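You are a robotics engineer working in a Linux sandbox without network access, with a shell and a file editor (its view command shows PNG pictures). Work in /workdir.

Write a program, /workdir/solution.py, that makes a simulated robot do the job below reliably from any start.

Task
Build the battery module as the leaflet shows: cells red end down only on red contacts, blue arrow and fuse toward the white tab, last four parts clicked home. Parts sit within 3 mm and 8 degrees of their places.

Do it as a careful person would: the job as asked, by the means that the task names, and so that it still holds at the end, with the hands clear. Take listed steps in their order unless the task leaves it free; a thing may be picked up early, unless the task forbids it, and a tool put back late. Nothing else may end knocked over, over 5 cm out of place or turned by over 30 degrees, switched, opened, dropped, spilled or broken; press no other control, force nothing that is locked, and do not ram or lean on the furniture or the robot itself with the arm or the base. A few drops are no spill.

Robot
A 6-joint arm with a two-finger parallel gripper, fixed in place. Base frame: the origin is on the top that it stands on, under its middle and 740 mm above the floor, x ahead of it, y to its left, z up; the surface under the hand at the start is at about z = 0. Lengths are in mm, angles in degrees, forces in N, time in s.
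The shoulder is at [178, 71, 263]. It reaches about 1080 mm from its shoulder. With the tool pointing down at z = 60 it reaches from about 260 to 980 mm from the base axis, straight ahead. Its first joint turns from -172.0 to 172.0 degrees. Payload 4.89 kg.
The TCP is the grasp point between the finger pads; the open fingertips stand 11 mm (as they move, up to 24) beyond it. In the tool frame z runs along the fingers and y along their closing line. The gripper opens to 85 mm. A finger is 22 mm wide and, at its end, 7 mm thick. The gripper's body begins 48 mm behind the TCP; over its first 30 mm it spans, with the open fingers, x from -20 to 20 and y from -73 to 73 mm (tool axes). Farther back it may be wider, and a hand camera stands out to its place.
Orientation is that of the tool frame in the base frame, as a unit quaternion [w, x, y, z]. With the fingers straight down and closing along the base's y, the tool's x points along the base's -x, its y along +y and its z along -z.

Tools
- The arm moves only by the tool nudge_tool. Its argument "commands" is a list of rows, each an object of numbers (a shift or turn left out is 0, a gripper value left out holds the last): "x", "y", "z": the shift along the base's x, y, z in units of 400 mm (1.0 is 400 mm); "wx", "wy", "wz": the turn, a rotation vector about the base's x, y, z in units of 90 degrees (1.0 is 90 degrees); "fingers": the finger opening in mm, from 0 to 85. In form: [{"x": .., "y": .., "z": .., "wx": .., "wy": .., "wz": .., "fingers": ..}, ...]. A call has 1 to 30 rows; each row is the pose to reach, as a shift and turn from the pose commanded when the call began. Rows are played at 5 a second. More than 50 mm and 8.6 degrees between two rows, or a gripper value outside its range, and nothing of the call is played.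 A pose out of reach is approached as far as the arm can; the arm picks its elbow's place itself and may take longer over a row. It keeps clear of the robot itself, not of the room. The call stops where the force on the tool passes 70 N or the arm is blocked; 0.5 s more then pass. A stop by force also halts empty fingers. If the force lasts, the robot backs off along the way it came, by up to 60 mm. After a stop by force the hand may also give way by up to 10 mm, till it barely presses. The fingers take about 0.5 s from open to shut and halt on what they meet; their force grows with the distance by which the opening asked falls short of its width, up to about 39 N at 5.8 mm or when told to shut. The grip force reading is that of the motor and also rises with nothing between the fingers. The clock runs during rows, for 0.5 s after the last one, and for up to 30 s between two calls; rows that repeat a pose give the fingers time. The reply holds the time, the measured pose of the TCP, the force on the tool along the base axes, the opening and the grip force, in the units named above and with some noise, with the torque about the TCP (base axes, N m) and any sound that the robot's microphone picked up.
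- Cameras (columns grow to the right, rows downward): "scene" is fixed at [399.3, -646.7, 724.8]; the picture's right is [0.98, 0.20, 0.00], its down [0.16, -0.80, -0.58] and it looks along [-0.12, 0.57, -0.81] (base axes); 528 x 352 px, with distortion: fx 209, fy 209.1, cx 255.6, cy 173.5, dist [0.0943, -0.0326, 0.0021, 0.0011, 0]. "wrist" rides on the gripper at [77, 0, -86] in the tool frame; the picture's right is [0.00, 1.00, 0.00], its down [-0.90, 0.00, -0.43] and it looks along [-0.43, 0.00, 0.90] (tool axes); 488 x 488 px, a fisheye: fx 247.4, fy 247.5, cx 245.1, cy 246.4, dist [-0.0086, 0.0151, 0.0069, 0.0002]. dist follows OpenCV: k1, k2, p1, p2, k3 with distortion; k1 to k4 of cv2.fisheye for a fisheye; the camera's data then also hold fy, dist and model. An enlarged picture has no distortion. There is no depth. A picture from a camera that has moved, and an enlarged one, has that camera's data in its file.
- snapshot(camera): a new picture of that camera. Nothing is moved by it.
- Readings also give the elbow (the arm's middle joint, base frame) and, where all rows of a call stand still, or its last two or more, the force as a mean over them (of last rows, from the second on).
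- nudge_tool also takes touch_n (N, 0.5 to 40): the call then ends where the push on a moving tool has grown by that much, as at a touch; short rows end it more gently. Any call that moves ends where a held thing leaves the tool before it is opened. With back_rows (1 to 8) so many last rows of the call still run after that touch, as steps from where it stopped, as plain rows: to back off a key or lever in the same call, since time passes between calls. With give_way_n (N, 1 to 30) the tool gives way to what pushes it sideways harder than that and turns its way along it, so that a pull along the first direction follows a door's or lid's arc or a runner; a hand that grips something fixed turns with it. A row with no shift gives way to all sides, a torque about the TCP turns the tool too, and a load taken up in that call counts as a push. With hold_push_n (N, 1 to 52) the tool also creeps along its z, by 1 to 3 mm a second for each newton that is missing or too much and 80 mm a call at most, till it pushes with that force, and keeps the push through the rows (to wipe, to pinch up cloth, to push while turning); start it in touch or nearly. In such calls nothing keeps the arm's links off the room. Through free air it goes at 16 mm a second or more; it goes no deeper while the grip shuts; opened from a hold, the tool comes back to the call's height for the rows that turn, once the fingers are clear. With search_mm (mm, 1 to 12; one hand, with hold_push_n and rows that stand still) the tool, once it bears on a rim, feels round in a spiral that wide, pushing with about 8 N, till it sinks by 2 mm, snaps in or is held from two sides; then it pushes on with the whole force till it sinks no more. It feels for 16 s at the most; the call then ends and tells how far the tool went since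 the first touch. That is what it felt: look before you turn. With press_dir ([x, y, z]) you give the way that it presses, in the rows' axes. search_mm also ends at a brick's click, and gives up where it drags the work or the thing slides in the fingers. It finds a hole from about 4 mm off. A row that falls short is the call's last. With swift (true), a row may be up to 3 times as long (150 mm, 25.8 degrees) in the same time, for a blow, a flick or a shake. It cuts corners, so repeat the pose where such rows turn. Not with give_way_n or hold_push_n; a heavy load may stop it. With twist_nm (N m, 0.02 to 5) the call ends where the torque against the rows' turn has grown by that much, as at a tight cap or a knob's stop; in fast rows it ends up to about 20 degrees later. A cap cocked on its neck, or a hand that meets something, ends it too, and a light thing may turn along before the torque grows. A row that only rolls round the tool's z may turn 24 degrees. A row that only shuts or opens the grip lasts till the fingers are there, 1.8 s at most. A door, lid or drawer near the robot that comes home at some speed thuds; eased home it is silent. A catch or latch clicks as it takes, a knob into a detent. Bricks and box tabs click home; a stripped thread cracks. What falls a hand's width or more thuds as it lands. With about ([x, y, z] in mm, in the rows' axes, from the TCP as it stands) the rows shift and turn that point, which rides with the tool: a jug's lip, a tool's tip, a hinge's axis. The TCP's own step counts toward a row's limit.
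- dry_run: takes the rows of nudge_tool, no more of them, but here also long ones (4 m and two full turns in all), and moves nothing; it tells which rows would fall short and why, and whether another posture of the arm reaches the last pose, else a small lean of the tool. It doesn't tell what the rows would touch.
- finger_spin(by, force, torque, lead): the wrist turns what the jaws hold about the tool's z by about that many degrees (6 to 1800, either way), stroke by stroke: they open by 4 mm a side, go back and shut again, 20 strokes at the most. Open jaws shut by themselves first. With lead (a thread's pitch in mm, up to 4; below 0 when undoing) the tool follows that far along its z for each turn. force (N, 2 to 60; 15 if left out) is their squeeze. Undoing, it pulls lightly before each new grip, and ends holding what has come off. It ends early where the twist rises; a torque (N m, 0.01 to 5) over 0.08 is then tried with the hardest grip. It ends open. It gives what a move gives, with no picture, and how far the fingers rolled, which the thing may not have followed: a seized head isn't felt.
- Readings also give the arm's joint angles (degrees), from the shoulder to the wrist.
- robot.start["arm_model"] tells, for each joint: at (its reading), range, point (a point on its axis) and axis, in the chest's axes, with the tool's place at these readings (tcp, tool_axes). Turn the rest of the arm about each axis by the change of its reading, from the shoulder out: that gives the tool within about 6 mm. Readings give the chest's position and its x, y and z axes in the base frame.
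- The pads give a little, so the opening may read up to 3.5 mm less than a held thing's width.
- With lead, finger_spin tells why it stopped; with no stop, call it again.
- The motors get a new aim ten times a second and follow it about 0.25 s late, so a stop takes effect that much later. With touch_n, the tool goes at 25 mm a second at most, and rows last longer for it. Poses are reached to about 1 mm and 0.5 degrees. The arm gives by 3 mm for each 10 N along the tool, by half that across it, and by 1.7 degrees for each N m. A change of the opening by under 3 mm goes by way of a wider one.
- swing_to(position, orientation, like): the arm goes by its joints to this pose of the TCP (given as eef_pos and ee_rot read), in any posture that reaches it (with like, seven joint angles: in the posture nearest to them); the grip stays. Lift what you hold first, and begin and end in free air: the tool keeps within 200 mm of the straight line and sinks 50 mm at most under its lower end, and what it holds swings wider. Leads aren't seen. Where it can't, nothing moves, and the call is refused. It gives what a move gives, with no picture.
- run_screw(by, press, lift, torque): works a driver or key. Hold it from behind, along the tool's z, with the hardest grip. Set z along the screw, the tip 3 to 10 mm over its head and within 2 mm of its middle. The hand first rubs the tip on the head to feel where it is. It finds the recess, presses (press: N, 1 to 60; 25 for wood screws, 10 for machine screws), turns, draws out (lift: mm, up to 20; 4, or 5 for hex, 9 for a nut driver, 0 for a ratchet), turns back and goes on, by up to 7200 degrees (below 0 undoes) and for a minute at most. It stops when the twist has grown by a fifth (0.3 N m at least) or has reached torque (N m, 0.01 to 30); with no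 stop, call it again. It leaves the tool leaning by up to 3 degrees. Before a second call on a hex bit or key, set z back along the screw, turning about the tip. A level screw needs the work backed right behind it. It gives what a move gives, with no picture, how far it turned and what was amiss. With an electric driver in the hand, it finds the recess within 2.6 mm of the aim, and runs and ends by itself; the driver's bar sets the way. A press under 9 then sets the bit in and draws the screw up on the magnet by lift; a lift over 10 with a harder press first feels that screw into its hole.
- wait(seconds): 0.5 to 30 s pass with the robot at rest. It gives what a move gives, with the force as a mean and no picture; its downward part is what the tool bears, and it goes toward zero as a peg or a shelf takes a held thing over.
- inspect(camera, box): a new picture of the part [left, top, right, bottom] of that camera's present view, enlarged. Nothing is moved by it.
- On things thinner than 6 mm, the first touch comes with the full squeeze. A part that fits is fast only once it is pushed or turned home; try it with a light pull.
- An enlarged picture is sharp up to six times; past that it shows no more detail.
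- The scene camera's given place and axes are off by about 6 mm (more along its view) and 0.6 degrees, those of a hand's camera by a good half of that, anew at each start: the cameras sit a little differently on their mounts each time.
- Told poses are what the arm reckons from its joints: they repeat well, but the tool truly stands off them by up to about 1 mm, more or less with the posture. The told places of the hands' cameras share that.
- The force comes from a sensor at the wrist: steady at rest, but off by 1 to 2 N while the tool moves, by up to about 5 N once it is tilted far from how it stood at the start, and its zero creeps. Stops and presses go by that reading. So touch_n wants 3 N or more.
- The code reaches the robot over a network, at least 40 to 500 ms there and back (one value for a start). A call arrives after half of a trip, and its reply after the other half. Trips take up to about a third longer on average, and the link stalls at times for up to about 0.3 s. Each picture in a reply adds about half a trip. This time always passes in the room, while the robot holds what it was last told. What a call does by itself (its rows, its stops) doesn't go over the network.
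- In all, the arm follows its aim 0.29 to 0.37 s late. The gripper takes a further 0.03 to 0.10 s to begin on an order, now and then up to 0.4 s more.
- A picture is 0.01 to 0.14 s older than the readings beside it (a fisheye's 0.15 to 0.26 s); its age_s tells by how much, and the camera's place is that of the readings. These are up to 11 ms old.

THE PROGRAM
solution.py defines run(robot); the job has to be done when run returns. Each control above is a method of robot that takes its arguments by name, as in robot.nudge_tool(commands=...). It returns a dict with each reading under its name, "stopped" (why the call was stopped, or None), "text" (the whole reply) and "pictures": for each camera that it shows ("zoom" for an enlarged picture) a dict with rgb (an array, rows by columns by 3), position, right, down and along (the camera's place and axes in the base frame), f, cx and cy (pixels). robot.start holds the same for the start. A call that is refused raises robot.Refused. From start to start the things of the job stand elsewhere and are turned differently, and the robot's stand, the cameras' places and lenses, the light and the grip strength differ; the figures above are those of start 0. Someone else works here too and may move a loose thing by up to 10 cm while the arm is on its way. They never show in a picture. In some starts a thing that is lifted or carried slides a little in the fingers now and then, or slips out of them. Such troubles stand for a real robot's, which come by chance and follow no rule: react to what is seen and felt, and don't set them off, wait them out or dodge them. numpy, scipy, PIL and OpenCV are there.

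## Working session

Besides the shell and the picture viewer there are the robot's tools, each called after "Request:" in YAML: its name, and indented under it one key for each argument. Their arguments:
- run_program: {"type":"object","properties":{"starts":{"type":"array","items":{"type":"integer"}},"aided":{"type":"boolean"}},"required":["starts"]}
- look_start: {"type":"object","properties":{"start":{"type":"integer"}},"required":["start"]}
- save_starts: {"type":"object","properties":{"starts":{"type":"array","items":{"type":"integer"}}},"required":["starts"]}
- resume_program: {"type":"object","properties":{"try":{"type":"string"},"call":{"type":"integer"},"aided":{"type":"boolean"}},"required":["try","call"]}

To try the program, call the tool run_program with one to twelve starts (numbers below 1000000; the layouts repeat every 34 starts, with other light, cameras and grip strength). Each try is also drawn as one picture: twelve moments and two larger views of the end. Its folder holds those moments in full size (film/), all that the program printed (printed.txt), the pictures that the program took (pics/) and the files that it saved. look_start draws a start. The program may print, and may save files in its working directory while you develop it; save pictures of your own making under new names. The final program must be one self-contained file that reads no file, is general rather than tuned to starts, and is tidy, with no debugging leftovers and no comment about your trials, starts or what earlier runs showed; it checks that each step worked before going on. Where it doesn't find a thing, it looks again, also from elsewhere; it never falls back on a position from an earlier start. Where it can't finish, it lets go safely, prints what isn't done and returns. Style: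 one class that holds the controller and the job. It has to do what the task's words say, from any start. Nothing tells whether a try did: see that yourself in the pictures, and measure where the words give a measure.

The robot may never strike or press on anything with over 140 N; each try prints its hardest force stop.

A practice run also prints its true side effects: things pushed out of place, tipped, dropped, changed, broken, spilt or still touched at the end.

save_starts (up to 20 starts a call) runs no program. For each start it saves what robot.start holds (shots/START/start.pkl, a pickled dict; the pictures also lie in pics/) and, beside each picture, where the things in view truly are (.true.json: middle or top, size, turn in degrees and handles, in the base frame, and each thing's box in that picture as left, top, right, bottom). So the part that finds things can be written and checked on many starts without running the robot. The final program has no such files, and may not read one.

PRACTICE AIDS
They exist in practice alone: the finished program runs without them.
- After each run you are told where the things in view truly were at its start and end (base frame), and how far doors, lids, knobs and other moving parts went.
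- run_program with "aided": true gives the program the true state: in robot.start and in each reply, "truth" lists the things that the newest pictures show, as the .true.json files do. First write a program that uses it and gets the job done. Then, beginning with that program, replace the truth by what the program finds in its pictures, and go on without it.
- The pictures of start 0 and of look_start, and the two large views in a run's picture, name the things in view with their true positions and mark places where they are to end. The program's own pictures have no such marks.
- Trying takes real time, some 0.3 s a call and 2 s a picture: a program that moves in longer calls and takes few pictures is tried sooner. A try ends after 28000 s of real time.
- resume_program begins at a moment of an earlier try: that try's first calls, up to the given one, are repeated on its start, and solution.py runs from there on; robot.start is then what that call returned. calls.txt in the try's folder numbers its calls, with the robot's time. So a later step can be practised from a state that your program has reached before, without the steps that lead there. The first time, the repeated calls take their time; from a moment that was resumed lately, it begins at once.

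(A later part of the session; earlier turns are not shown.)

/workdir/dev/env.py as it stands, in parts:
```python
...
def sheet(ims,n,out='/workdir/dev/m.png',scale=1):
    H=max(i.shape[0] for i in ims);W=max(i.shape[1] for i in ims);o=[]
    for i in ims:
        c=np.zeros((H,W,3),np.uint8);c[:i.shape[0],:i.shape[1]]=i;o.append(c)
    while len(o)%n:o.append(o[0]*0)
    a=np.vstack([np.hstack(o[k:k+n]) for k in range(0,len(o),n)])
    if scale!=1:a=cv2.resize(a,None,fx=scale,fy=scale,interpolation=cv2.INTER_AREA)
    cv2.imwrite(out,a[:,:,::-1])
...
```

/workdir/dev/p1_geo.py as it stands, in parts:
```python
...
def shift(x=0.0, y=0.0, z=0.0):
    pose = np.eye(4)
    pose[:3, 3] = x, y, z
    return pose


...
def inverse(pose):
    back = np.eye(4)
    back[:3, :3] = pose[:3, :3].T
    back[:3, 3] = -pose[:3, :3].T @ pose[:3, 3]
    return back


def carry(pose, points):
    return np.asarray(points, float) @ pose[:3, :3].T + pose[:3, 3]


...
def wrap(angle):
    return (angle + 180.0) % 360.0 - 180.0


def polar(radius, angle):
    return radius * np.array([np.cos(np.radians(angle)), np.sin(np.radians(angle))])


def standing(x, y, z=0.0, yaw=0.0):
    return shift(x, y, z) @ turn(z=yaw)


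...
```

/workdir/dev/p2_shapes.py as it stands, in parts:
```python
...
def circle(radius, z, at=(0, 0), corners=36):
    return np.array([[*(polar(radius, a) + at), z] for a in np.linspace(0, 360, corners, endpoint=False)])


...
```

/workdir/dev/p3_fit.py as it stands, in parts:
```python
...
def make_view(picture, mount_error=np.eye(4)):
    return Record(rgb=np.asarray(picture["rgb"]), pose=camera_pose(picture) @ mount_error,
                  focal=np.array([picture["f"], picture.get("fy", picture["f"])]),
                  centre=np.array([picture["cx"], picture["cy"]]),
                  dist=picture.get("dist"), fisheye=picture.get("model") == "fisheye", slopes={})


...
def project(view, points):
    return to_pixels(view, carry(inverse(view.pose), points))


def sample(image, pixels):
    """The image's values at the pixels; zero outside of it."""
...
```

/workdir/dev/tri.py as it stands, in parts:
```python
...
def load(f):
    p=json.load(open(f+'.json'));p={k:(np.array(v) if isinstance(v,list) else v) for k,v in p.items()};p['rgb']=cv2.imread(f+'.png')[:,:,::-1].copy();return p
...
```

View /workdir/dev/m.png

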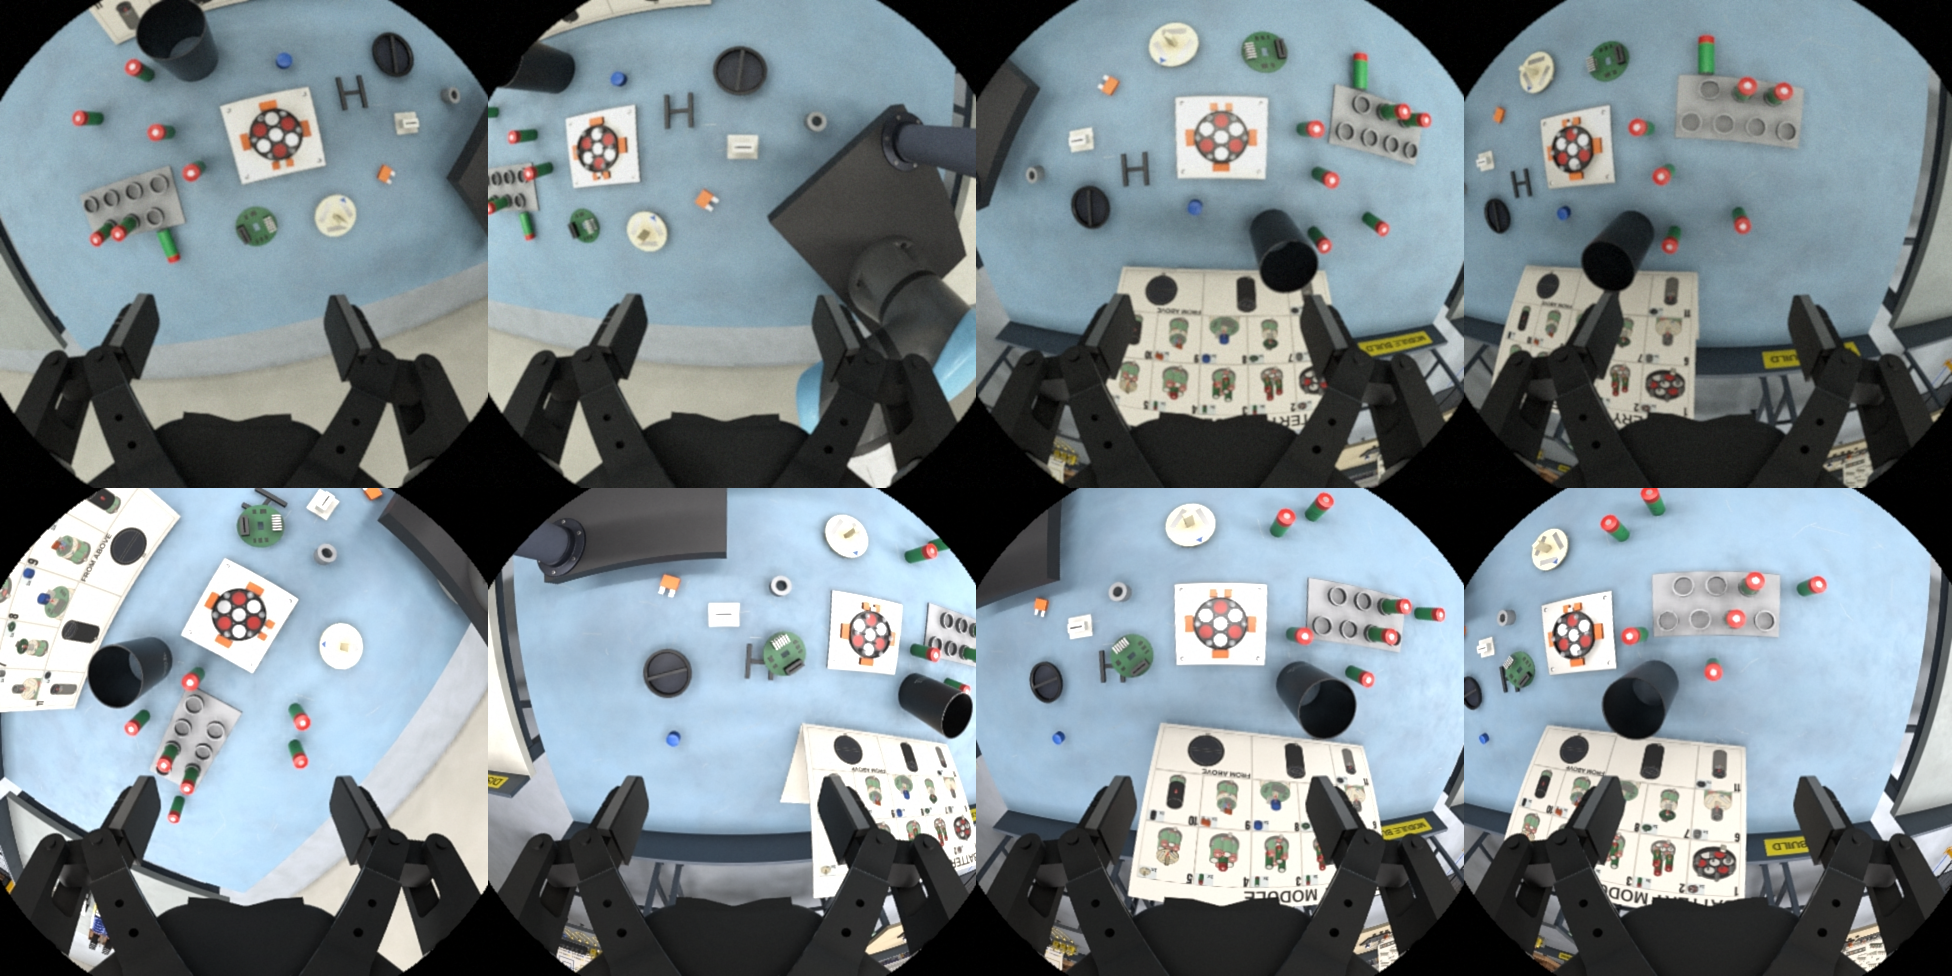

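Request:
run_program:
  starts: [45,61,40,50,55,37,51,56,58,64,66,39]
  aided: true

```text
start 45: the program ran to its end; ended at 48 s after 29 calls; force stops 0; side effects: none; picture: runs/011_start45/film.png
truly, at the start (base frame, mm): green battery cell middle [851.0, -292.0, 33.0], turned -119.0 degrees; green battery cell middle [826.0, -203.0, 39.0], turned 143.0 degrees; green battery cell middle [774.0, -203.0, 39.0], turned 166.0 degrees; green battery cell middle [533.0, -332.0, 33.0], turned -74.0 degrees; green battery cell middle [813.0, -19.0, 33.0], turned 121.0 degrees; green battery cell middle [800.0, -147.0, 39.0], turned -125.0 degrees; green battery cell middle [706.0, -278.0, 33.0], turned -106.0 degrees; bus plate middle [417.0, -92.0, 27.0], turned -37.0 degrees; spacer sleeve middle [406.0, -394.0, 13.0], turned -69.0 degrees; guard board middle [608.0, -29.0, 10.0], turned -152.0 degrees; retainer cap middle [482.0, -403.0, 9.0], turned 93.0 degrees; orange fuse middle [315.0, -131.0, 5.0], turned 102.0 degrees; module case middle [749.0, -377.0, 68.0], turned 86.0 degrees; module lid middle [180.0, -168.0, 7.0], turned -8.0 degrees; module leaflet middle [595.0, -548.0, 133.0], turned -177.0 degrees; board rest middle [400.0, -260.0, 5.0], turned 180.0 degrees
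truly, at the end (base frame, mm): green battery cell middle [851.0, -292.0, 33.0], turned -119.0 degrees; green battery cell middle [826.0, -203.0, 39.0], turned 143.0 degrees; green battery cell middle [774.0, -203.0, 39.0], turned 166.0 degrees; green battery cell middle [533.0, -332.0, 33.0], turned -74.0 degrees; green battery cell middle [813.0, -19.0, 33.0], turned 121.0 degrees; green battery cell middle [800.0, -147.0, 39.0], turned -125.0 degrees; green battery cell middle [706.0, -278.0, 33.0], turned -106.0 degrees; bus plate middle [417.0, -92.0, 27.0], turned -37.0 degrees; spacer sleeve middle [406.0, -394.0, 13.0], turned -69.0 degrees; guard board middle [608.0, -29.0, 10.0], turned -152.0 degrees; retainer cap middle [482.0, -403.0, 9.0], turned 93.0 degrees; orange fuse middle [315.0, -131.0, 5.0], turned 102.0 degrees; module case middle [749.0, -377.0, 68.0], turned 86.0 degrees; module lid middle [180.0, -168.0, 7.0], turned -8.0 degrees; contact base middle [550.0, -206.0, 22.0], turned 180.0 degrees; board rest middle [400.0, -260.0, 5.0], turned 180.0 degrees
err [-0.1  0.  -0.1] roll -134.6

start 61: the program ran to its end; ended at 36 s after 29 calls; force stops 0; side effects: none; picture: runs/011_start61/film.png
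truly, at the start (base frame, mm): green battery cell middle [763.0, -390.0, 33.0], turned 7.0 degrees; green battery cell middle [702.0, -401.0, 33.0], turned 108.0 degrees; green battery cell middle [557.0, -447.0, 33.0], turned 164.0 degrees; green battery cell middle [454.0, -448.0, 33.0], turned 94.0 degrees; green battery cell middle [682.0, -59.0, 33.0], turned 55.0 degrees; green battery cell middle [621.0, -73.0, 33.0], turned -171.0 degrees; green battery cell middle [512.0, -268.0, 13.0], turned 90.0 degrees; bus plate middle [258.0, -217.0, 27.0], turned -177.0 degrees; spacer sleeve middle [288.0, -77.0, 13.0], turned 161.0 degrees; guard board middle [385.0, -140.0, 10.0], turned -30.0 degrees; retainer cap middle [157.0, -161.0, 9.0], turned 163.0 degrees; orange fuse middle [171.0, -219.0, 5.0], turned -106.0 degrees; module case middle [537.0, -155.0, 68.0], turned 86.0 degrees; module lid middle [113.0, -460.0, 7.0], turned -59.0 degrees
truly, at the end (base frame, mm): green battery cell middle [763.0, -390.0, 33.0], turned 7.0 degrees; green battery cell middle [702.0, -401.0, 33.0], turned 108.0 degrees; green battery cell middle [557.0, -447.0, 33.0], turned 164.0 degrees; green battery cell middle [454.0, -448.0, 33.0], turned 94.0 degrees; green battery cell middle [682.0, -59.0, 33.0], turned 55.0 degrees; green battery cell middle [621.0, -73.0, 33.0], turned -171.0 degrees; green battery cell middle [512.0, -268.0, 13.0], turned 90.0 degrees; bus plate middle [258.0, -217.0, 27.0], turned -177.0 degrees; spacer sleeve middle [288.0, -77.0, 13.0], turned 161.0 degrees; guard board middle [385.0, -140.0, 10.0], turned -30.0 degrees; retainer cap middle [157.0, -161.0, 9.0], turned 163.0 degrees; orange fuse middle [171.0, -219.0, 5.0], turned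 -106.0 degrees; module case middle [537.0, -155.0, 68.0], turned 86.0 degrees; module lid middle [113.0, -460.0, 7.0], turned -59.0 degrees; contact base middle [400.0, -306.0, 22.0], turned 180.0 degrees; board rest middle [250.0, -360.0, 5.0], turned 180.0 degrees
err [0.  0.5 0.4] roll -136.5

start 40: the program ran to its end; ended at 36 s after 29 calls; force stops 0; side effects: none; picture: runs/011_start40/film.png
truly, at the start (base frame, mm): green battery cell middle [899.0, -280.0, 33.0], turned -92.0 degrees; green battery cell middle [853.0, -195.0, 39.0], turned 133.0 degrees; green battery cell middle [801.0, -186.0, 39.0], turned 156.0 degrees; green battery cell middle [727.0, -334.0, 33.0], turned -171.0 degrees; green battery cell middle [888.0, -144.0, 39.0], turned -158.0 degrees; green battery cell middle [837.0, -135.0, 39.0], turned -135.0 degrees; green battery cell middle [786.0, -126.0, 39.0], turned -112.0 degrees; bus plate middle [495.0, -82.0, 27.0], turned -52.0 degrees; spacer sleeve middle [313.0, -156.0, 13.0], turned 84.0 degrees; guard board middle [367.0, -431.0, 10.0], turned -165.0 degrees; retainer cap middle [284.0, -408.0, 9.0], turned -178.0 degrees; orange fuse middle [468.0, -242.0, 10.0], turned 2.0 degrees; module case middle [524.0, -404.0, 68.0], turned 0.0 degrees; module lid middle [195.0, -459.0, 7.0], turned -9.0 degrees; contact base middle [550.0, -256.0, 22.0], turned 180.0 degrees; fuse block middle [295.0, -245.0, 9.0], turned 180.0 degrees
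truly, at the end (base frame, mm): green battery cell middle [899.0, -280.0, 33.0], turned -92.0 degrees; green battery cell middle [853.0, -195.0, 39.0], turned 133.0 degrees; green battery cell middle [801.0, -186.0, 39.0], turned 156.0 degrees; green battery cell middle [727.0, -334.0, 33.0], turned -171.0 degrees; green battery cell middle [888.0, -144.0, 39.0], turned -158.0 degrees; green battery cell middle [837.0, -135.0, 39.0], turned -135.0 degrees; green battery cell middle [786.0, -126.0, 39.0], turned -112.0 degrees; bus plate middle [495.0, -82.0, 27.0], turned -52.0 degrees; spacer sleeve middle [313.0, -156.0, 13.0], turned 84.0 degrees; guard board middle [367.0, -431.0, 10.0], turned -165.0 degrees; retainer cap middle [284.0, -408.0, 9.0], turned -178.0 degrees; orange fuse middle [468.0, -242.0, 10.0], turned 2.0 degrees; module case middle [524.0, -404.0, 68.0], turned 0.0 degrees; module lid middle [195.0, -459.0, 7.0], turned -9.0 degrees; contact base middle [550.0, -256.0, 22.0], turned 180.0 degrees; board rest middle [400.0, -310.0, 5.0], turned 180.0 degrees
err [-0.5  0.1 -0.3] roll -134.2

start 50: the program ran to its end; ended at 43 s after 30 calls; force stops 0; side effects: none; picture: runs/011_start50/film.png
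truly, at the start (base frame, mm): green battery cell middle [184.0, -360.0, 33.0], turned -28.0 degrees; green battery cell middle [364.0, -284.0, 39.0], turned -33.0 degrees; green battery cell middle [416.0, -280.0, 39.0], turned -10.0 degrees; green battery cell middle [632.0, -153.0, 33.0], turned -87.0 degrees; green battery cell middle [342.0, -342.0, 39.0], turned 36.0 degrees; green battery cell middle [429.0, -509.0, 33.0], turned -164.0 degrees; green battery cell middle [407.0, -412.0, 33.0], turned -114.0 degrees; bus plate middle [762.0, -385.0, 27.0], turned 42.0 degrees; spacer sleeve middle [871.0, -119.0, 13.0], turned -89.0 degrees; guard board middle [973.0, -286.0, 10.0], turned -93.0 degrees; retainer cap middle [859.0, -381.0, 9.0], turned 51.0 degrees; orange fuse middle [835.0, -255.0, 7.0], turned -156.0 degrees; module case middle [425.0, -149.0, 68.0], turned 85.0 degrees; module lid middle [769.0, -141.0, 7.0], turned -179.0 degrees; module leaflet middle [725.0, 40.0, 133.0], turned 6.0 degrees
truly, at the end (base frame, mm): green battery cell middle [184.0, -360.0, 33.0], turned -28.0 degrees; green battery cell middle [364.0, -284.0, 39.0], turned -33.0 degrees; green battery cell middle [416.0, -280.0, 39.0], turned -10.0 degrees; green battery cell middle [632.0, -153.0, 33.0], turned -87.0 degrees; green battery cell middle [342.0, -342.0, 39.0], turned 36.0 degrees; green battery cell middle [429.0, -509.0, 33.0], turned -164.0 degrees; green battery cell middle [407.0, -412.0, 33.0], turned -114.0 degrees; bus plate middle [762.0, -385.0, 27.0], turned 42.0 degrees; spacer sleeve middle [871.0, -119.0, 13.0], turned -89.0 degrees; guard board middle [973.0, -286.0, 10.0], turned -93.0 degrees; retainer cap middle [859.0, -381.0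, 9.0], turned 51.0 degrees; orange fuse middle [835.0, -255.0, 7.0], turned -156.0 degrees; module case middle [425.0, -149.0, 68.0], turned 85.0 degrees; module lid middle [769.0, -141.0, 7.0], turned -179.0 degrees; contact base middle [600.0, -294.0, 22.0], turned 0.0 degrees; board rest middle [750.0, -240.0, 5.0], turned 0.0 degrees
err [0.1 0.2 0.5] roll -133.0

start 55: the program ran to its end; ended at 42 s after 29 calls; force stops 0; side effects: none; picture: runs/011_start55/film.png
truly, at the start (base frame, mm): green battery cell middle [900.0, -195.0, 33.0], turned -72.0 degrees; green battery cell middle [721.0, -191.0, 39.0], turned 163.0 degrees; green battery cell middle [672.0, -208.0, 39.0], turned -174.0 degrees; green battery cell middle [498.0, -482.0, 33.0], turned -153.0 degrees; green battery cell middle [726.0, -129.0, 39.0], turned -128.0 degrees; green battery cell middle [652.0, -88.0, 13.0], turned -153.0 degrees; green battery cell middle [593.0, -165.0, 39.0], turned -105.0 degrees; bus plate middle [443.0, -135.0, 27.0], turned 139.0 degrees; spacer sleeve middle [82.0, -397.0, 13.0], turned 177.0 degrees; guard board middle [406.0, -454.0, 10.0], turned -169.0 degrees; retainer cap middle [375.0, -230.0, 9.0], turned 114.0 degrees; orange fuse middle [225.0, -278.0, 7.0], turned 3.0 degrees; module case middle [750.0, -468.0, 68.0], turned -80.0 degrees; module lid middle [224.0, -528.0, 7.0], turned -146.0 degrees; contact base middle [500.0, -306.0, 22.0], turned 180.0 degrees; board rest middle [350.0, -360.0, 5.0], turned 180.0 degrees
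truly, at the end (base frame, mm): green battery cell middle [900.0, -195.0, 33.0], turned -72.0 degrees; green battery cell middle [721.0, -191.0, 39.0], turned 163.0 degrees; green battery cell middle [672.0, -208.0, 39.0], turned -174.0 degrees; green battery cell middle [498.0, -482.0, 33.0], turned -153.0 degrees; green battery cell middle [726.0, -129.0, 39.0], turned -128.0 degrees; green battery cell middle [652.0, -88.0, 13.0], turned -153.0 degrees; green battery cell middle [593.0, -165.0, 39.0], turned -105.0 degrees; bus plate middle [443.0, -135.0, 27.0], turned 139.0 degrees; spacer sleeve middle [82.0, -397.0, 13.0], turned 177.0 degrees; guard board middle [406.0, -454.0, 10.0], turned -169.0 degrees; retainer cap middle [375.0, -230.0, 9.0], turned 114.0 degrees; orange fuse middle [225.0, -278.0, 7.0], turned 3.0 degrees; module case middle [750.0, -468.0, 68.0], turned -80.0 degrees; module lid middle [224.0, -528.0, 7.0], turned -146.0 degrees; contact base middle [500.0, -306.0, 22.0], turned 180.0 degrees; board rest middle [350.0, -360.0, 5.0], turned 180.0 degrees
err [0.2 0.3 0.1] roll -134.5

start 37: the program ran to its end; ended at 37 s after 29 calls; force stops 0; side effects: none; picture: runs/011_start37/film.png
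truly, at the start (base frame, mm): green battery cell middle [1012.0, -262.0, 33.0], turned 37.0 degrees; green battery cell middle [870.0, -256.0, 39.0], turned 146.0 degrees; green battery cell middle [818.0, -259.0, 39.0], turned 169.0 degrees; green battery cell middle [712.0, -360.0, 13.0], turned -100.0 degrees; green battery cell middle [893.0, -47.0, 33.0], turned 110.0 degrees; green battery cell middle [842.0, -202.0, 39.0], turned -122.0 degrees; green battery cell middle [790.0, -204.0, 39.0], turned -99.0 degrees; bus plate middle [504.0, -423.0, 27.0], turned 3.0 degrees; spacer sleeve middle [498.0, -156.0, 13.0], turned 166.0 degrees; guard board middle [584.0, -4.0, 10.0], turned 107.0 degrees; retainer cap middle [578.0, -131.0, 9.0], turned 29.0 degrees; orange fuse middle [385.0, -149.0, 5.0], turned -134.0 degrees; module case middle [807.0, -370.0, 68.0], turned -123.0 degrees; module lid middle [315.0, -401.0, 7.0], turned -80.0 degrees; board rest middle [450.0, -310.0, 5.0], turned 180.0 degrees; module leaflet middle [639.0, -597.0, 133.0], turned 179.0 degrees
truly, at the end (base frame, mm): green battery cell middle [1012.0, -262.0, 33.0], turned 37.0 degrees; green battery cell middle [870.0, -256.0, 39.0], turned 146.0 degrees; green battery cell middle [818.0, -259.0, 39.0], turned 169.0 degrees; green battery cell middle [712.0, -360.0, 13.0], turned -100.0 degrees; green battery cell middle [893.0, -47.0, 33.0], turned 110.0 degrees; green battery cell middle [842.0, -202.0, 39.0], turned -122.0 degrees; green battery cell middle [790.0, -204.0, 39.0], turned -99.0 degrees; bus plate middle [504.0, -423.0, 27.0], turned 3.0 degrees; spacer sleeve middle [498.0, -156.0, 13.0], turned 166.0 degrees; guard board middle [584.0, -4.0, 10.0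], turned 107.0 degrees; retainer cap middle [578.0, -131.0, 9.0], turned 29.0 degrees; orange fuse middle [385.0, -149.0, 5.0], turned -134.0 degrees; module case middle [807.0, -370.0, 68.0], turned -123.0 degrees; module lid middle [315.0, -401.0, 7.0], turned -80.0 degrees; contact base middle [600.0, -256.0, 22.0], turned 180.0 degrees; board rest middle [450.0, -310.0, 5.0], turned 180.0 degrees
err [0.  0.1 0.5] roll -133.0

start 51: the program ran to its end; ended at 34 s after 29 calls; force stops 0; side effects: none; picture: runs/011_start51/film.png
truly, at the start (base frame, mm): green battery cell middle [969.0, -346.0, 33.0], turned 103.0 degrees; green battery cell middle [843.0, -228.0, 39.0], turned 147.0 degrees; green battery cell middle [791.0, -232.0, 39.0], turned 170.0 degrees; green battery cell middle [555.0, -394.0, 33.0], turned -143.0 degrees; green battery cell middle [866.0, -171.0, 39.0], turned -144.0 degrees; green battery cell middle [814.0, -174.0, 39.0], turned -121.0 degrees; green battery cell middle [740.0, -75.0, 33.0], turned 82.0 degrees; bus plate middle [578.0, -92.0, 27.0], turned -29.0 degrees; spacer sleeve middle [589.0, -457.0, 13.0], turned -90.0 degrees; guard board middle [354.0, -55.0, 10.0], turned 110.0 degrees; retainer cap middle [479.0, -125.0, 9.0], turned 165.0 degrees; orange fuse middle [368.0, -145.0, 5.0], turned -123.0 degrees; module case middle [757.0, -382.0, 68.0], turned 155.0 degrees; module lid middle [182.0, -315.0, 7.0], turned 129.0 degrees; contact base middle [550.0, -256.0, 22.0], turned 180.0 degrees; fuse block middle [295.0, -245.0, 9.0], turned 180.0 degrees
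truly, at the end (base frame, mm): green battery cell middle [969.0, -346.0, 33.0], turned 103.0 degrees; green battery cell middle [843.0, -228.0, 39.0], turned 147.0 degrees; green battery cell middle [791.0, -232.0, 39.0], turned 170.0 degrees; green battery cell middle [555.0, -394.0, 33.0], turned -143.0 degrees; green battery cell middle [866.0, -171.0, 39.0], turned -144.0 degrees; green battery cell middle [814.0, -174.0, 39.0], turned -121.0 degrees; green battery cell middle [740.0, -75.0, 33.0], turned 82.0 degrees; bus plate middle [578.0, -92.0, 27.0], turned -29.0 degrees; spacer sleeve middle [589.0, -457.0, 13.0], turned -90.0 degrees; guard board middle [354.0, -55.0, 10.0], turned 110.0 degrees; retainer cap middle [479.0, -125.0, 9.0], turned 165.0 degrees; orange fuse middle [368.0, -145.0, 5.0], turned -123.0 degrees; module case middle [757.0, -382.0, 68.0], turned 155.0 degrees; module lid middle [182.0, -315.0, 7.0], turned 129.0 degrees; contact base middle [550.0, -256.0, 22.0], turned 180.0 degrees; board rest middle [400.0, -310.0, 5.0], turned 180.0 degrees
err [-0.3  0.7  0. ] roll -133.9

start 56: the program ran to its end; ended at 48 s after 30 calls; force stops 0; side effects: none; picture: runs/011_start56/film.png
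truly, at the start (base frame, mm): green battery cell middle [514.0, 23.0, 33.0], turned 159.0 degrees; green battery cell middle [404.0, -15.0, 13.0], turned -44.0 degrees; green battery cell middle [393.0, -99.0, 39.0], turned -62.0 degrees; green battery cell middle [439.0, -275.0, 33.0], turned -63.0 degrees; green battery cell middle [322.0, -233.0, 33.0], turned -169.0 degrees; green battery cell middle [334.0, -117.0, 39.0], turned 7.0 degrees; green battery cell middle [403.0, -342.0, 33.0], turned -63.0 degrees; bus plate middle [556.0, -458.0, 27.0], turned 114.0 degrees; spacer sleeve middle [637.0, -560.0, 13.0], turned -158.0 degrees; guard board middle [713.0, -417.0, 15.0], turned -122.0 degrees; retainer cap middle [767.0, -194.0, 9.0], turned 2.0 degrees; orange fuse middle [812.0, -407.0, 5.0], turned -155.0 degrees; module case middle [666.0, -116.0, 68.0], turned 116.0 degrees; module lid middle [974.0, -423.0, 7.0], turned 61.0 degrees; contact base middle [570.0, -278.0, 22.0], turned -45.0 degrees
truly, at the end (base frame, mm): green battery cell middle [514.0, 23.0, 33.0], turned 159.0 degrees; green battery cell middle [404.0, -15.0, 13.0], turned -44.0 degrees; green battery cell middle [393.0, -99.0, 39.0], turned -62.0 degrees; green battery cell middle [439.0, -275.0, 33.0], turned -63.0 degrees; green battery cell middle [322.0, -233.0, 33.0], turned -169.0 degrees; green battery cell middle [334.0, -117.0, 39.0], turned 7.0 degrees; green battery cell middle [403.0, -342.0, 33.0], turned -63.0 degrees; bus plate middle [556.0, -458.0, 27.0], turned 114.0 degrees; spacer sleeve middle [637.0, -560.0, 13.0], turned -158.0 degrees; guard board middle [713.0, -417.0, 15.0], turned -122.0 degrees; retainer cap middle [767.0, -194.0, 9.0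], turned 2.0 degrees; orange fuse middle [812.0, -407.0, 5.0], turned -155.0 degrees; module case middle [666.0, -116.0, 68.0], turned 116.0 degrees; module lid middle [974.0, -423.0, 7.0], turned 61.0 degrees; contact base middle [570.0, -278.0, 22.0], turned -45.0 degrees; board rest middle [714.0, -346.0, 5.0], turned -45.0 degrees
err [-0.07487373 -0.17487373  0.3       ] roll -133.6

start 58: the program ran to its end; ended at 36 s after 29 calls; force stops 0; side effects: none; picture: runs/011_start58/film.png
truly, at the start (base frame, mm): green battery cell middle [971.0, -388.0, 33.0], turned 112.0 degrees; green battery cell middle [816.0, -128.0, 39.0], turned 126.0 degrees; green battery cell middle [766.0, -113.0, 39.0], turned 149.0 degrees; green battery cell middle [445.0, -221.0, 33.0], turned -39.0 degrees; green battery cell middle [857.0, -82.0, 39.0], turned -165.0 degrees; green battery cell middle [807.0, -67.0, 39.0], turned -142.0 degrees; green battery cell middle [758.0, -52.0, 39.0], turned -119.0 degrees; bus plate middle [515.0, -103.0, 27.0], turned -48.0 degrees; spacer sleeve middle [262.0, -337.0, 13.0], turned 91.0 degrees; guard board middle [379.0, -67.0, 10.0], turned 153.0 degrees; retainer cap middle [384.0, -165.0, 9.0], turned -135.0 degrees; orange fuse middle [189.0, -209.0, 5.0], turned -4.0 degrees; module case middle [790.0, -364.0, 68.0], turned 137.0 degrees; module lid middle [164.0, -324.0, 7.0], turned 139.0 degrees; board rest middle [400.0, -310.0, 5.0], turned 180.0 degrees; fuse block middle [295.0, -245.0, 9.0], turned 180.0 degrees
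truly, at the end (base frame, mm): green battery cell middle [971.0, -388.0, 33.0], turned 112.0 degrees; green battery cell middle [816.0, -128.0, 39.0], turned 126.0 degrees; green battery cell middle [766.0, -113.0, 39.0], turned 149.0 degrees; green battery cell middle [445.0, -221.0, 33.0], turned -39.0 degrees; green battery cell middle [857.0, -82.0, 39.0], turned -165.0 degrees; green battery cell middle [807.0, -67.0, 39.0], turned -142.0 degrees; green battery cell middle [758.0, -52.0, 39.0], turned -119.0 degrees; bus plate middle [515.0, -103.0, 27.0], turned -48.0 degrees; spacer sleeve middle [262.0, -337.0, 13.0], turned 91.0 degrees; guard board middle [379.0, -67.0, 10.0], turned 153.0 degrees; retainer cap middle [384.0, -165.0, 9.0], turned -135.0 degrees; orange fuse middle [189.0, -209.0, 5.0], turned -4.0 degrees; module case middle [790.0, -364.0, 68.0], turned 137.0 degrees; module lid middle [164.0, -324.0, 7.0], turned 139.0 degrees; contact base middle [550.0, -256.0, 22.0], turned 180.0 degrees; board rest middle [400.0, -310.0, 5.0], turned 180.0 degrees
err [ 0.  -0.3 -0.6] roll -133.5

start 64: the program ran to its end; ended at 55 s after 30 calls; force stops 0; side effects: none; picture: runs/011_start64/film.png
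truly, at the start (base frame, mm): green battery cell middle [994.0, -278.0, 33.0], turned 10.0 degrees; green battery cell middle [876.0, -303.0, 39.0], turned 143.0 degrees; green battery cell middle [763.0, -454.0, 33.0], turned -178.0 degrees; green battery cell middle [702.0, -202.0, 33.0], turned -44.0 degrees; green battery cell middle [902.0, -247.0, 39.0], turned -148.0 degrees; green battery cell middle [850.0, -247.0, 39.0], turned -125.0 degrees; green battery cell middle [789.0, -185.0, 13.0], turned 2.0 degrees; bus plate middle [564.0, -166.0, 27.0], turned 25.0 degrees; spacer sleeve middle [443.0, -485.0, 13.0], turned -176.0 degrees; guard board middle [621.0, -449.0, 10.0], turned -120.0 degrees; retainer cap middle [303.0, -167.0, 9.0], turned 17.0 degrees; orange fuse middle [262.0, -402.0, 5.0], turned -31.0 degrees; module case middle [961.0, -404.0, 68.0], turned -60.0 degrees; module lid middle [320.0, -607.0, 7.0], turned 128.0 degrees; contact base middle [600.0, -306.0, 22.0], turned 180.0 degrees; board rest middle [450.0, -360.0, 5.0], turned 180.0 degrees
truly, at the end (base frame, mm): green battery cell middle [994.0, -278.0, 33.0], turned 10.0 degrees; green battery cell middle [876.0, -303.0, 39.0], turned 143.0 degrees; green battery cell middle [763.0, -454.0, 33.0], turned -178.0 degrees; green battery cell middle [702.0, -202.0, 33.0], turned -44.0 degrees; green battery cell middle [902.0, -247.0, 39.0], turned -148.0 degrees; green battery cell middle [850.0, -247.0, 39.0], turned -125.0 degrees; green battery cell middle [789.0, -185.0, 13.0], turned 2.0 degrees; bus plate middle [564.0, -166.0, 27.0], turned 25.0 degrees; spacer sleeve middle [443.0, -485.0, 13.0], turned -176.0 degrees; guard board middle [621.0, -449.0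, 10.0], turned -120.0 degrees; retainer cap middle [303.0, -167.0, 9.0], turned 17.0 degrees; orange fuse middle [262.0, -402.0, 5.0], turned -31.0 degrees; module case middle [961.0, -404.0, 68.0], turned -60.0 degrees; module lid middle [320.0, -607.0, 7.0], turned 128.0 degrees; contact base middle [600.0, -306.0, 22.0], turned 180.0 degrees; board rest middle [450.0, -360.0, 5.0], turned 180.0 degrees
err [-0.2  0.1 -0.2] roll -132.3

start 66: the program ran to its end; ended at 46 s after 29 calls; force stops 0; side effects: none; picture: runs/011_start66/film.png
truly, at the start (base frame, mm): green battery cell middle [1006.0, -257.0, 33.0], turned -38.0 degrees; green battery cell middle [860.0, -260.0, 39.0], turned 140.0 degrees; green battery cell middle [808.0, -257.0, 39.0], turned 163.0 degrees; green battery cell middle [503.0, -359.0, 33.0], turned 5.0 degrees; green battery cell middle [900.0, -82.0, 33.0], turned 4.0 degrees; green battery cell middle [836.0, -203.0, 39.0], turned -128.0 degrees; green battery cell middle [785.0, -200.0, 39.0], turned -105.0 degrees; bus plate middle [641.0, -95.0, 27.0], turned -42.0 degrees; spacer sleeve middle [333.0, -477.0, 13.0], turned -59.0 degrees; guard board middle [550.0, -457.0, 10.0], turned -140.0 degrees; retainer cap middle [450.0, -133.0, 9.0], turned -171.0 degrees; orange fuse middle [415.0, -206.0, 5.0], turned 24.0 degrees; module case middle [765.0, -422.0, 68.0], turned 173.0 degrees; module lid middle [224.0, -158.0, 7.0], turned -75.0 degrees; fuse block middle [345.0, -245.0, 9.0], turned 180.0 degrees; board rest middle [450.0, -310.0, 5.0], turned 180.0 degrees
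truly, at the end (base frame, mm): green battery cell middle [1006.0, -257.0, 33.0], turned -38.0 degrees; green battery cell middle [860.0, -260.0, 39.0], turned 140.0 degrees; green battery cell middle [808.0, -257.0, 39.0], turned 163.0 degrees; green battery cell middle [503.0, -359.0, 33.0], turned 5.0 degrees; green battery cell middle [900.0, -82.0, 33.0], turned 4.0 degrees; green battery cell middle [836.0, -203.0, 39.0], turned -128.0 degrees; green battery cell middle [785.0, -200.0, 39.0], turned -105.0 degrees; bus plate middle [641.0, -95.0, 27.0], turned -42.0 degrees; spacer sleeve middle [333.0, -477.0, 13.0], turned -59.0 degrees; guard board middle [550.0, -457.0, 10.0], turned -140.0 degrees; retainer cap middle [450.0, -133.0, 9.0], turned -171.0 degrees; orange fuse middle [415.0, -206.0, 5.0], turned 24.0 degrees; module case middle [765.0, -422.0, 68.0], turned 173.0 degrees; module lid middle [224.0, -158.0, 7.0], turned -75.0 degrees; contact base middle [600.0, -256.0, 22.0], turned 180.0 degrees; board rest middle [450.0, -310.0, 5.0], turned 180.0 degrees
err [-0.6  0.6 -0.2] roll -132.8

start 39: the program ran to its end; ended at 46 s after 29 calls; force stops 0; side effects: none; picture: runs/011_start39/film.png
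truly, at the start (base frame, mm): green battery cell middle [910.0, -297.0, 13.0], turned -98.0 degrees; green battery cell middle [823.0, -377.0, 13.0], turned 2.0 degrees; green battery cell middle [742.0, -313.0, 39.0], turned 164.0 degrees; green battery cell middle [590.0, -297.0, 33.0], turned -115.0 degrees; green battery cell middle [807.0, -87.0, 33.0], turned -161.0 degrees; green battery cell middle [770.0, -258.0, 39.0], turned -127.0 degrees; green battery cell middle [718.0, -256.0, 39.0], turned -104.0 degrees; bus plate middle [401.0, -153.0, 27.0], turned 115.0 degrees; spacer sleeve middle [87.0, -413.0, 13.0], turned -103.0 degrees; guard board middle [459.0, -493.0, 10.0], turned 7.0 degrees; retainer cap middle [103.0, -361.0, 9.0], turned -64.0 degrees; orange fuse middle [279.0, -128.0, 5.0], turned 50.0 degrees; module case middle [721.0, -451.0, 68.0], turned -25.0 degrees; module lid middle [243.0, -402.0, 7.0], turned -173.0 degrees; contact base middle [500.0, -306.0, 22.0], turned 180.0 degrees; board rest middle [350.0, -360.0, 5.0], turned 180.0 degrees
truly, at the end (base frame, mm): green battery cell middle [910.0, -297.0, 13.0], turned -98.0 degrees; green battery cell middle [823.0, -377.0, 13.0], turned 2.0 degrees; green battery cell middle [742.0, -313.0, 39.0], turned 164.0 degrees; green battery cell middle [590.0, -297.0, 33.0], turned -115.0 degrees; green battery cell middle [807.0, -87.0, 33.0], turned -161.0 degrees; green battery cell middle [770.0, -258.0, 39.0], turned -127.0 degrees; green battery cell middle [718.0, -256.0, 39.0], turned -104.0 degrees; bus plate middle [401.0, -153.0, 27.0], turned 115.0 degrees; spacer sleeve middle [87.0, -413.0, 13.0], turned -103.0 degrees; guard board middle [459.0, -493.0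, 10.0], turned 7.0 degrees; retainer cap middle [103.0, -361.0, 9.0], turned -64.0 degrees; orange fuse middle [279.0, -128.0, 5.0], turned 50.0 degrees; module case middle [721.0, -451.0, 68.0], turned -25.0 degrees; module lid middle [243.0, -402.0, 7.0], turned -173.0 degrees; contact base middle [500.0, -306.0, 22.0], turned 180.0 degrees; board rest middle [350.0, -360.0, 5.0], turned 180.0 degrees
err [-0.5  0.2  0.1] roll -134.5
```

```bash
cd /workdir; cat > dev/data.py <<'E'
def truth_of(d):
    T={}
    out=[]
    for r in [d['start']]+d['out']:
        for t in r['truth']:
            if not any(o['name']==t['name'] and np.hypot(*(np.array(o['centre'][:2])-t['centre'][:2]))<5 for o in out): out.append(t)
    return out
def datasets():
    D={}
    for f in sorted(glob.glob('/workdir/runs/01[01]_start*/survey.pkl')):
        s=int(f.split('start')[1].split('/')[0]); d=pickle.load(open(f,'rb')); d['T']=truth_of(d); D[s]=d
    return D
def pic(r): return list(r['pictures'].values())[0]
E
python3 - <<'E'
exec(open('/workdir/dev/env.py').read()); exec(open('/workdir/dev/data.py').read())
D=datasets()
rows={}
for s,d in D.items():
    T=d['T']
    for r in d['out'][:4]:
        v=make_view(pic(r))
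        rgb=v.rgb.astype(np.float32)
        m=(rgb[...,2]>rgb[...,0]*1.15)&(rgb[...,1]>rgb[...,0]*1.05)&(rgb[...,1]>70)
        tab=np.median(rgb[m],axis=0)
        rows.setdefault('table',[]).append(tab)
        for t in T:
            c=np.array(t['centre']);top=t['foot_top_z'][1]
            n=t['name']
            if n=='green battery cell':
                if c[2]<20: n='lying'; P=np.array([[c[0],c[1],20]])
                else: n='red'; P=circle(9,top,c[:2])
            elif n=='bus plate': P=circle(35,10,c[:2])
            elif n=='spacer sleeve': P=circle(12.5,26,c[:2])
            elif n=='guard board': P=circle(34,top-17,c[:2])
            elif n=='retainer cap': P=circle(6,18,c[:2])
            elif n=='orange fuse': P=circle(4,9,c[:2]+polar(6,t['yaw']-90))
            elif n=='module case': P=circle(25,130,c[:2])
            elif n=='module lid': P=circle(25,5,c[:2])
            elif n=='fuse block': P=circle(15,5,c[:2])
            elif n=='cell rack': P=circle(6,6,c[:2])
            elif n=='contact base': n='fixture';P=carry(standing(*c[:2],0,t['yaw']),[[50,50,8],[-50,50,8],[50,-50,8],[-50,-50,8]])
            else: continue
            px=project(v,P)
            if (np.linalg.norm(px-244,axis=1)<230).all() and px[:,1].max()<280:
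                rows.setdefault(n,[]).append(np.median(sample(rgb,px),axis=0)/tab*[140,175,200])
for n,a in rows.items():
    a=np.array(a);print(n,len(a),np.percentile(a,5,axis=0).round(),np.median(a,axis=0).round(),np.percentile(a,95,axis=0).round())
a=np.array(rows['table']);print((a/a[:,1:2]).min(0),(a/a[:,1:2]).max(0))
for s,d in D.items():
    print(s,[(t['name'],t['centre'],t['size'],t['yaw']) for t in d['T'] if t['name'] in('module leaflet','cell rack','fuse block')][:3]) if s in (35,48,45) else 0
E
```

```text
table 56 [107. 133. 156.] [136. 164. 180.] [174. 202. 229.]
red 212 [159.  81.  81.] [205. 113. 115.] [229. 167. 182.]
lying 23 [ 71. 158. 102.] [ 83. 178. 112.] [112. 194. 139.]
bus plate 36 [207. 211. 206.] [239. 248. 231.] [269. 268. 246.]
guard board 38 [52. 94. 73.] [ 76. 119.  99.] [108. 147. 132.]
retainer cap 44 [ 57. 103. 184.] [ 76. 121. 208.] [100. 145. 237.]
orange fuse 35 [204. 124.  55.] [244. 153.  89.] [283. 172. 114.]
fixture 56 [204. 214. 214.] [238. 249. 253.] [291. 294. 287.]
cell rack 41 [126. 123. 127.] [151. 160. 165.] [172. 183. 191.]
fuse block 32 [198. 208. 205.] [222. 233. 233.] [244. 252. 250.]
spacer sleeve 34 [114. 139. 151.] [150. 170. 184.] [185. 198. 209.]
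module lid 32 [36. 41. 51.] [53. 58. 68.] [77. 83. 92.]
module case 35 [4. 5. 5.] [ 7. 10. 13.] [14. 20. 25.]
[0.77 1.   1.07] [0.87 1.   1.23]
35 [('module leaflet', [36.0, -750.0, 133.0], [420.0, 193.0, 265.0], 134.0), ('cell rack', [517.0, -674.0, 9.0], [210.0, 110.0, 18.0], 131.0), ('fuse block', [106.0, -311.0, 9.0], [50.0, 40.0, 18.0], 135.0)]
48 [('module leaflet', [486.0, -606.0, 133.0], [420.0, 193.0, 265.0], 173.0), ('cell rack', [650.0, -275.0, 9.0], [210.0, 110.0, 18.0], 180.0), ('fuse block', [145.0, -295.0, 9.0], [50.0, 40.0, 18.0], 180.0)]
45 [('module leaflet', [595.0, -548.0, 133.0], [420.0, 193.0, 265.0], -177.0), ('cell rack', [800.0, -175.0, 9.0], [210.0, 110.0, 18.0], 180.0), ('fuse block', [295.0, -195.0, 9.0], [50.0, 40.0, 18.0], 180.0)]
```

```bash
cd /workdir; python3 - <<'E'
exec(open('/workdir/dev/env.py').read()); exec(open('/workdir/dev/data.py').read())
D=datasets()
ims=[]
for s in (45,61,40,50,56,39):
    for r in D[s]['out'][1:4]:
        ims.append(pic(r)['rgb'][:400])
sheet(ims,6,scale=0.68)
E
```

```text
(no output)
```

View /workdir/dev/m.png

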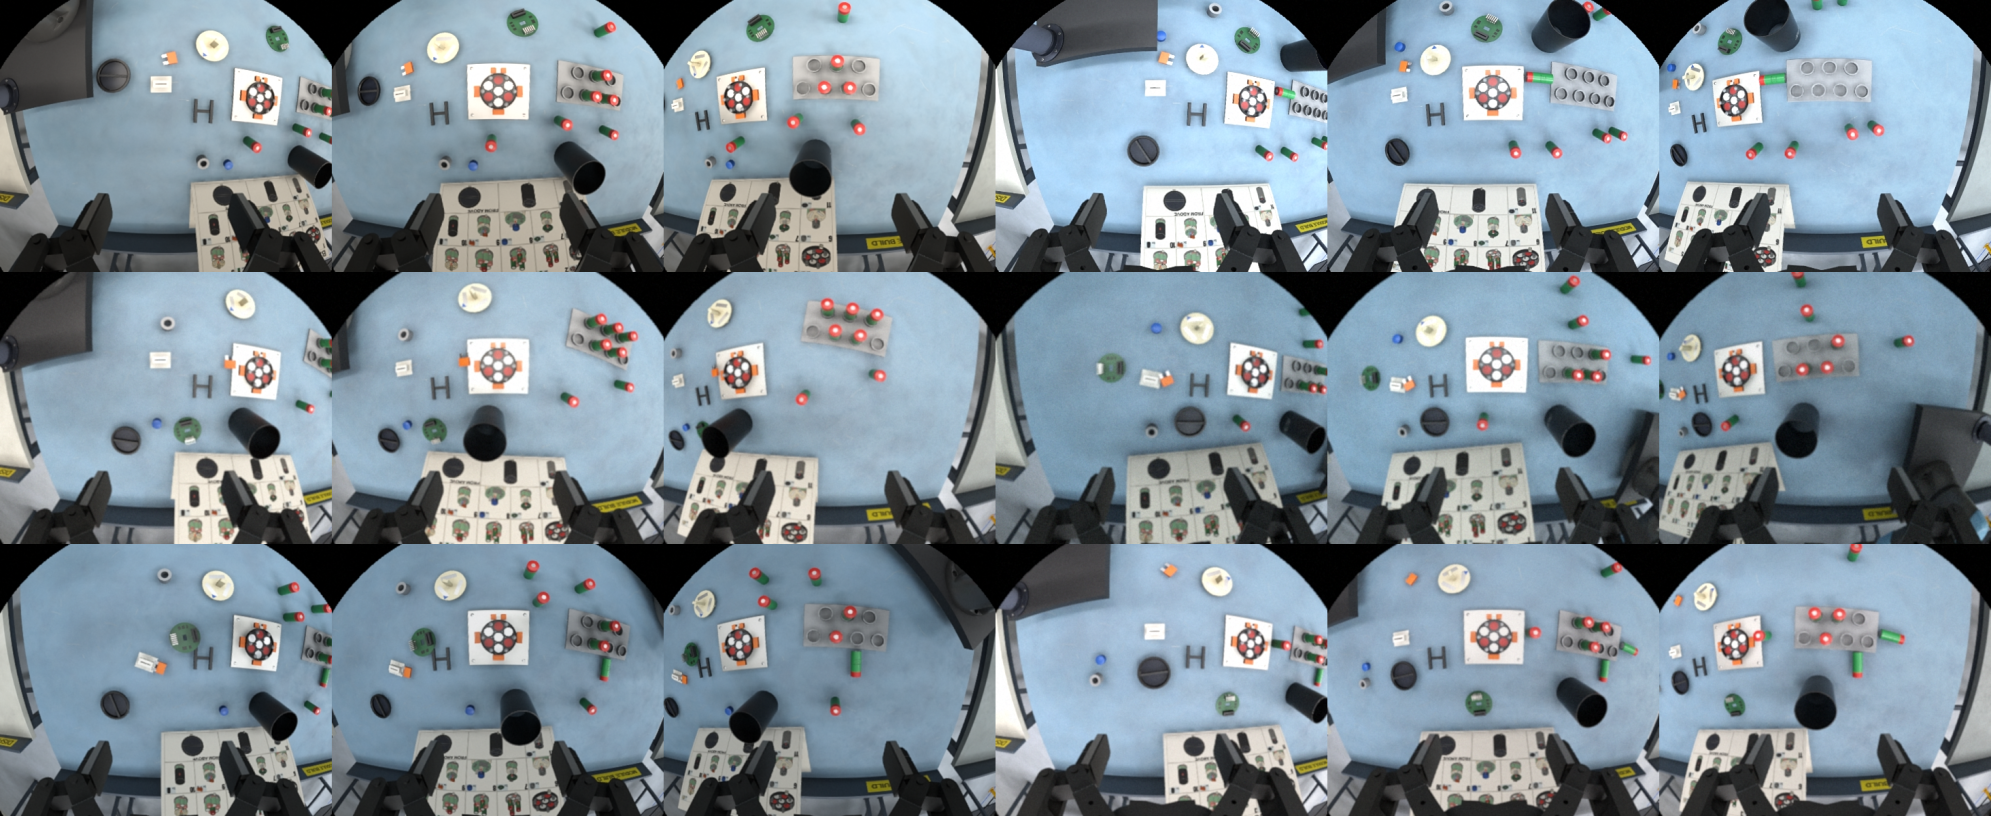

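```bash
cd /workdir; python3 - <<'E'
exec(open('/workdir/dev/env.py').read()); exec(open('/workdir/dev/data.py').read())
D=datasets()
for s,d in D.items():
    b=d['base'];B=standing(*b['centre'][:2],0,b['yaw']-90)@shift(-3.5)
    o=[s]
    for t in d['T']:
        if t['name'] in('module leaflet','cell rack'):
            o+=[t['name'][-7:],carry(inverse(B),t['centre']).round(),wrap(t['yaw']-b['yaw']),t['size'],t['tilt']]
    print(*o)
d=D[45];b=d['base'];B=standing(*b['centre'][:2],0,b['yaw']-90)@shift(-3.5)
t=[t for t in d['T'] if t['name']=='module leaflet'][0];print(t)
L=standing(*t['centre'][:2],0,t['yaw']-90)
ims=[]
for r in d['out'][1:4]:
    v=make_view(pic(r));a=v.rgb.copy()
    for x,z,col in((96,0,(255,0,0)),(-96,0,(0,255,0)),(-40,265,(0,0,255)),(-96,265,(255,0,255))):
        for u in project(v,carry(L,[[x,y,z] for y in np.linspace(-210,210,22)])): cv2.circle(a,(int(u[0]),int(u[1])),1,col,-1)
    ims.append(a)
v=make_view(d['start']['pictures']['scene']);a=v.rgb.copy()
for x,z,col in((96,0,(255,0,0)),(-96,0,(0,255,0)),(-40,265,(0,0,255)),(-96,265,(255,0,255))):
    for u in project(v,carry(L,[[x,y,z] for y in np.linspace(-210,210,22)])): cv2.circle(a,(int(u[0]),int(u[1])),1,col,-1)
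ims.append(a)
sheet(ims,4)
E
```

```text
35 leaflet [-344.   -6.  133.] -1.0 [420.0, 193.0, 265.0] 0 ll rack [  49. -292.    9.] -4.0 [210.0, 110.0, 18.0] 0
48 leaflet [-296.  -86.  133.] -7.0 [420.0, 193.0, 265.0] 0 ll rack [  35. -250.    9.] 0.0 [210.0, 110.0, 18.0] 0
37 leaflet [-338.  -39.  133.] -1.0 [420.0, 193.0, 265.0] 0 ll rack [  30. -243.    9.] 3.0 [210.0, 110.0, 18.0] 0
39 ll rack [  24. -269.    9.] -2.0 [210.0, 110.0, 18.0] 0
40 ll rack [  98. -282.    9.] -10.0 [210.0, 110.0, 18.0] 0 leaflet [-345.   12.  133.] -3.0 [420.0, 193.0, 265.0] 0
45 leaflet [-338.  -45.  133.] 3.0 [420.0, 193.0, 265.0] 0 ll rack [  35. -250.    9.] 0.0 [210.0, 110.0, 18.0] 0
50 leaflet [-330.  125.  133.] 6.0 [420.0, 193.0, 265.0] 0 ll rack [  19. -208.    9.] 4.0 [210.0, 110.0, 18.0] 0
51 ll rack [  58. -266.    9.] 4.0 [210.0, 110.0, 18.0] 0
55 ll rack [ 136. -187.    9.] 20.0 [210.0, 110.0, 18.0] 0 leaflet [-343.  -31.  133.] 6.0 [420.0, 193.0, 265.0] 0
56 ll rack [  28. -279.    9.] -3.0 [210.0, 110.0, 18.0] 0
58 ll rack [ 166. -249.    9.] -17.0 [210.0, 110.0, 18.0] 0
61 ll rack [  35. -250.    9.] 0.0 [210.0, 110.0, 18.0] 0
64 ll rack [  34. -250.    9.] 0.0 [210.0, 110.0, 18.0] 0 leaflet [-325.  -70.  133.] 1.0 [420.0, 193.0, 265.0] 0
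66 ll rack [  28. -235.    9.] -3.0 [210.0, 110.0, 18.0] 0
{'name': 'module leaflet', 'centre': [595.0, -548.0, 133.0], 'size': [420.0, 193.0, 265.0], 'yaw': -177.0, 'tilt': 0, 'foot_top_z': [0.0, 265.0]}
```

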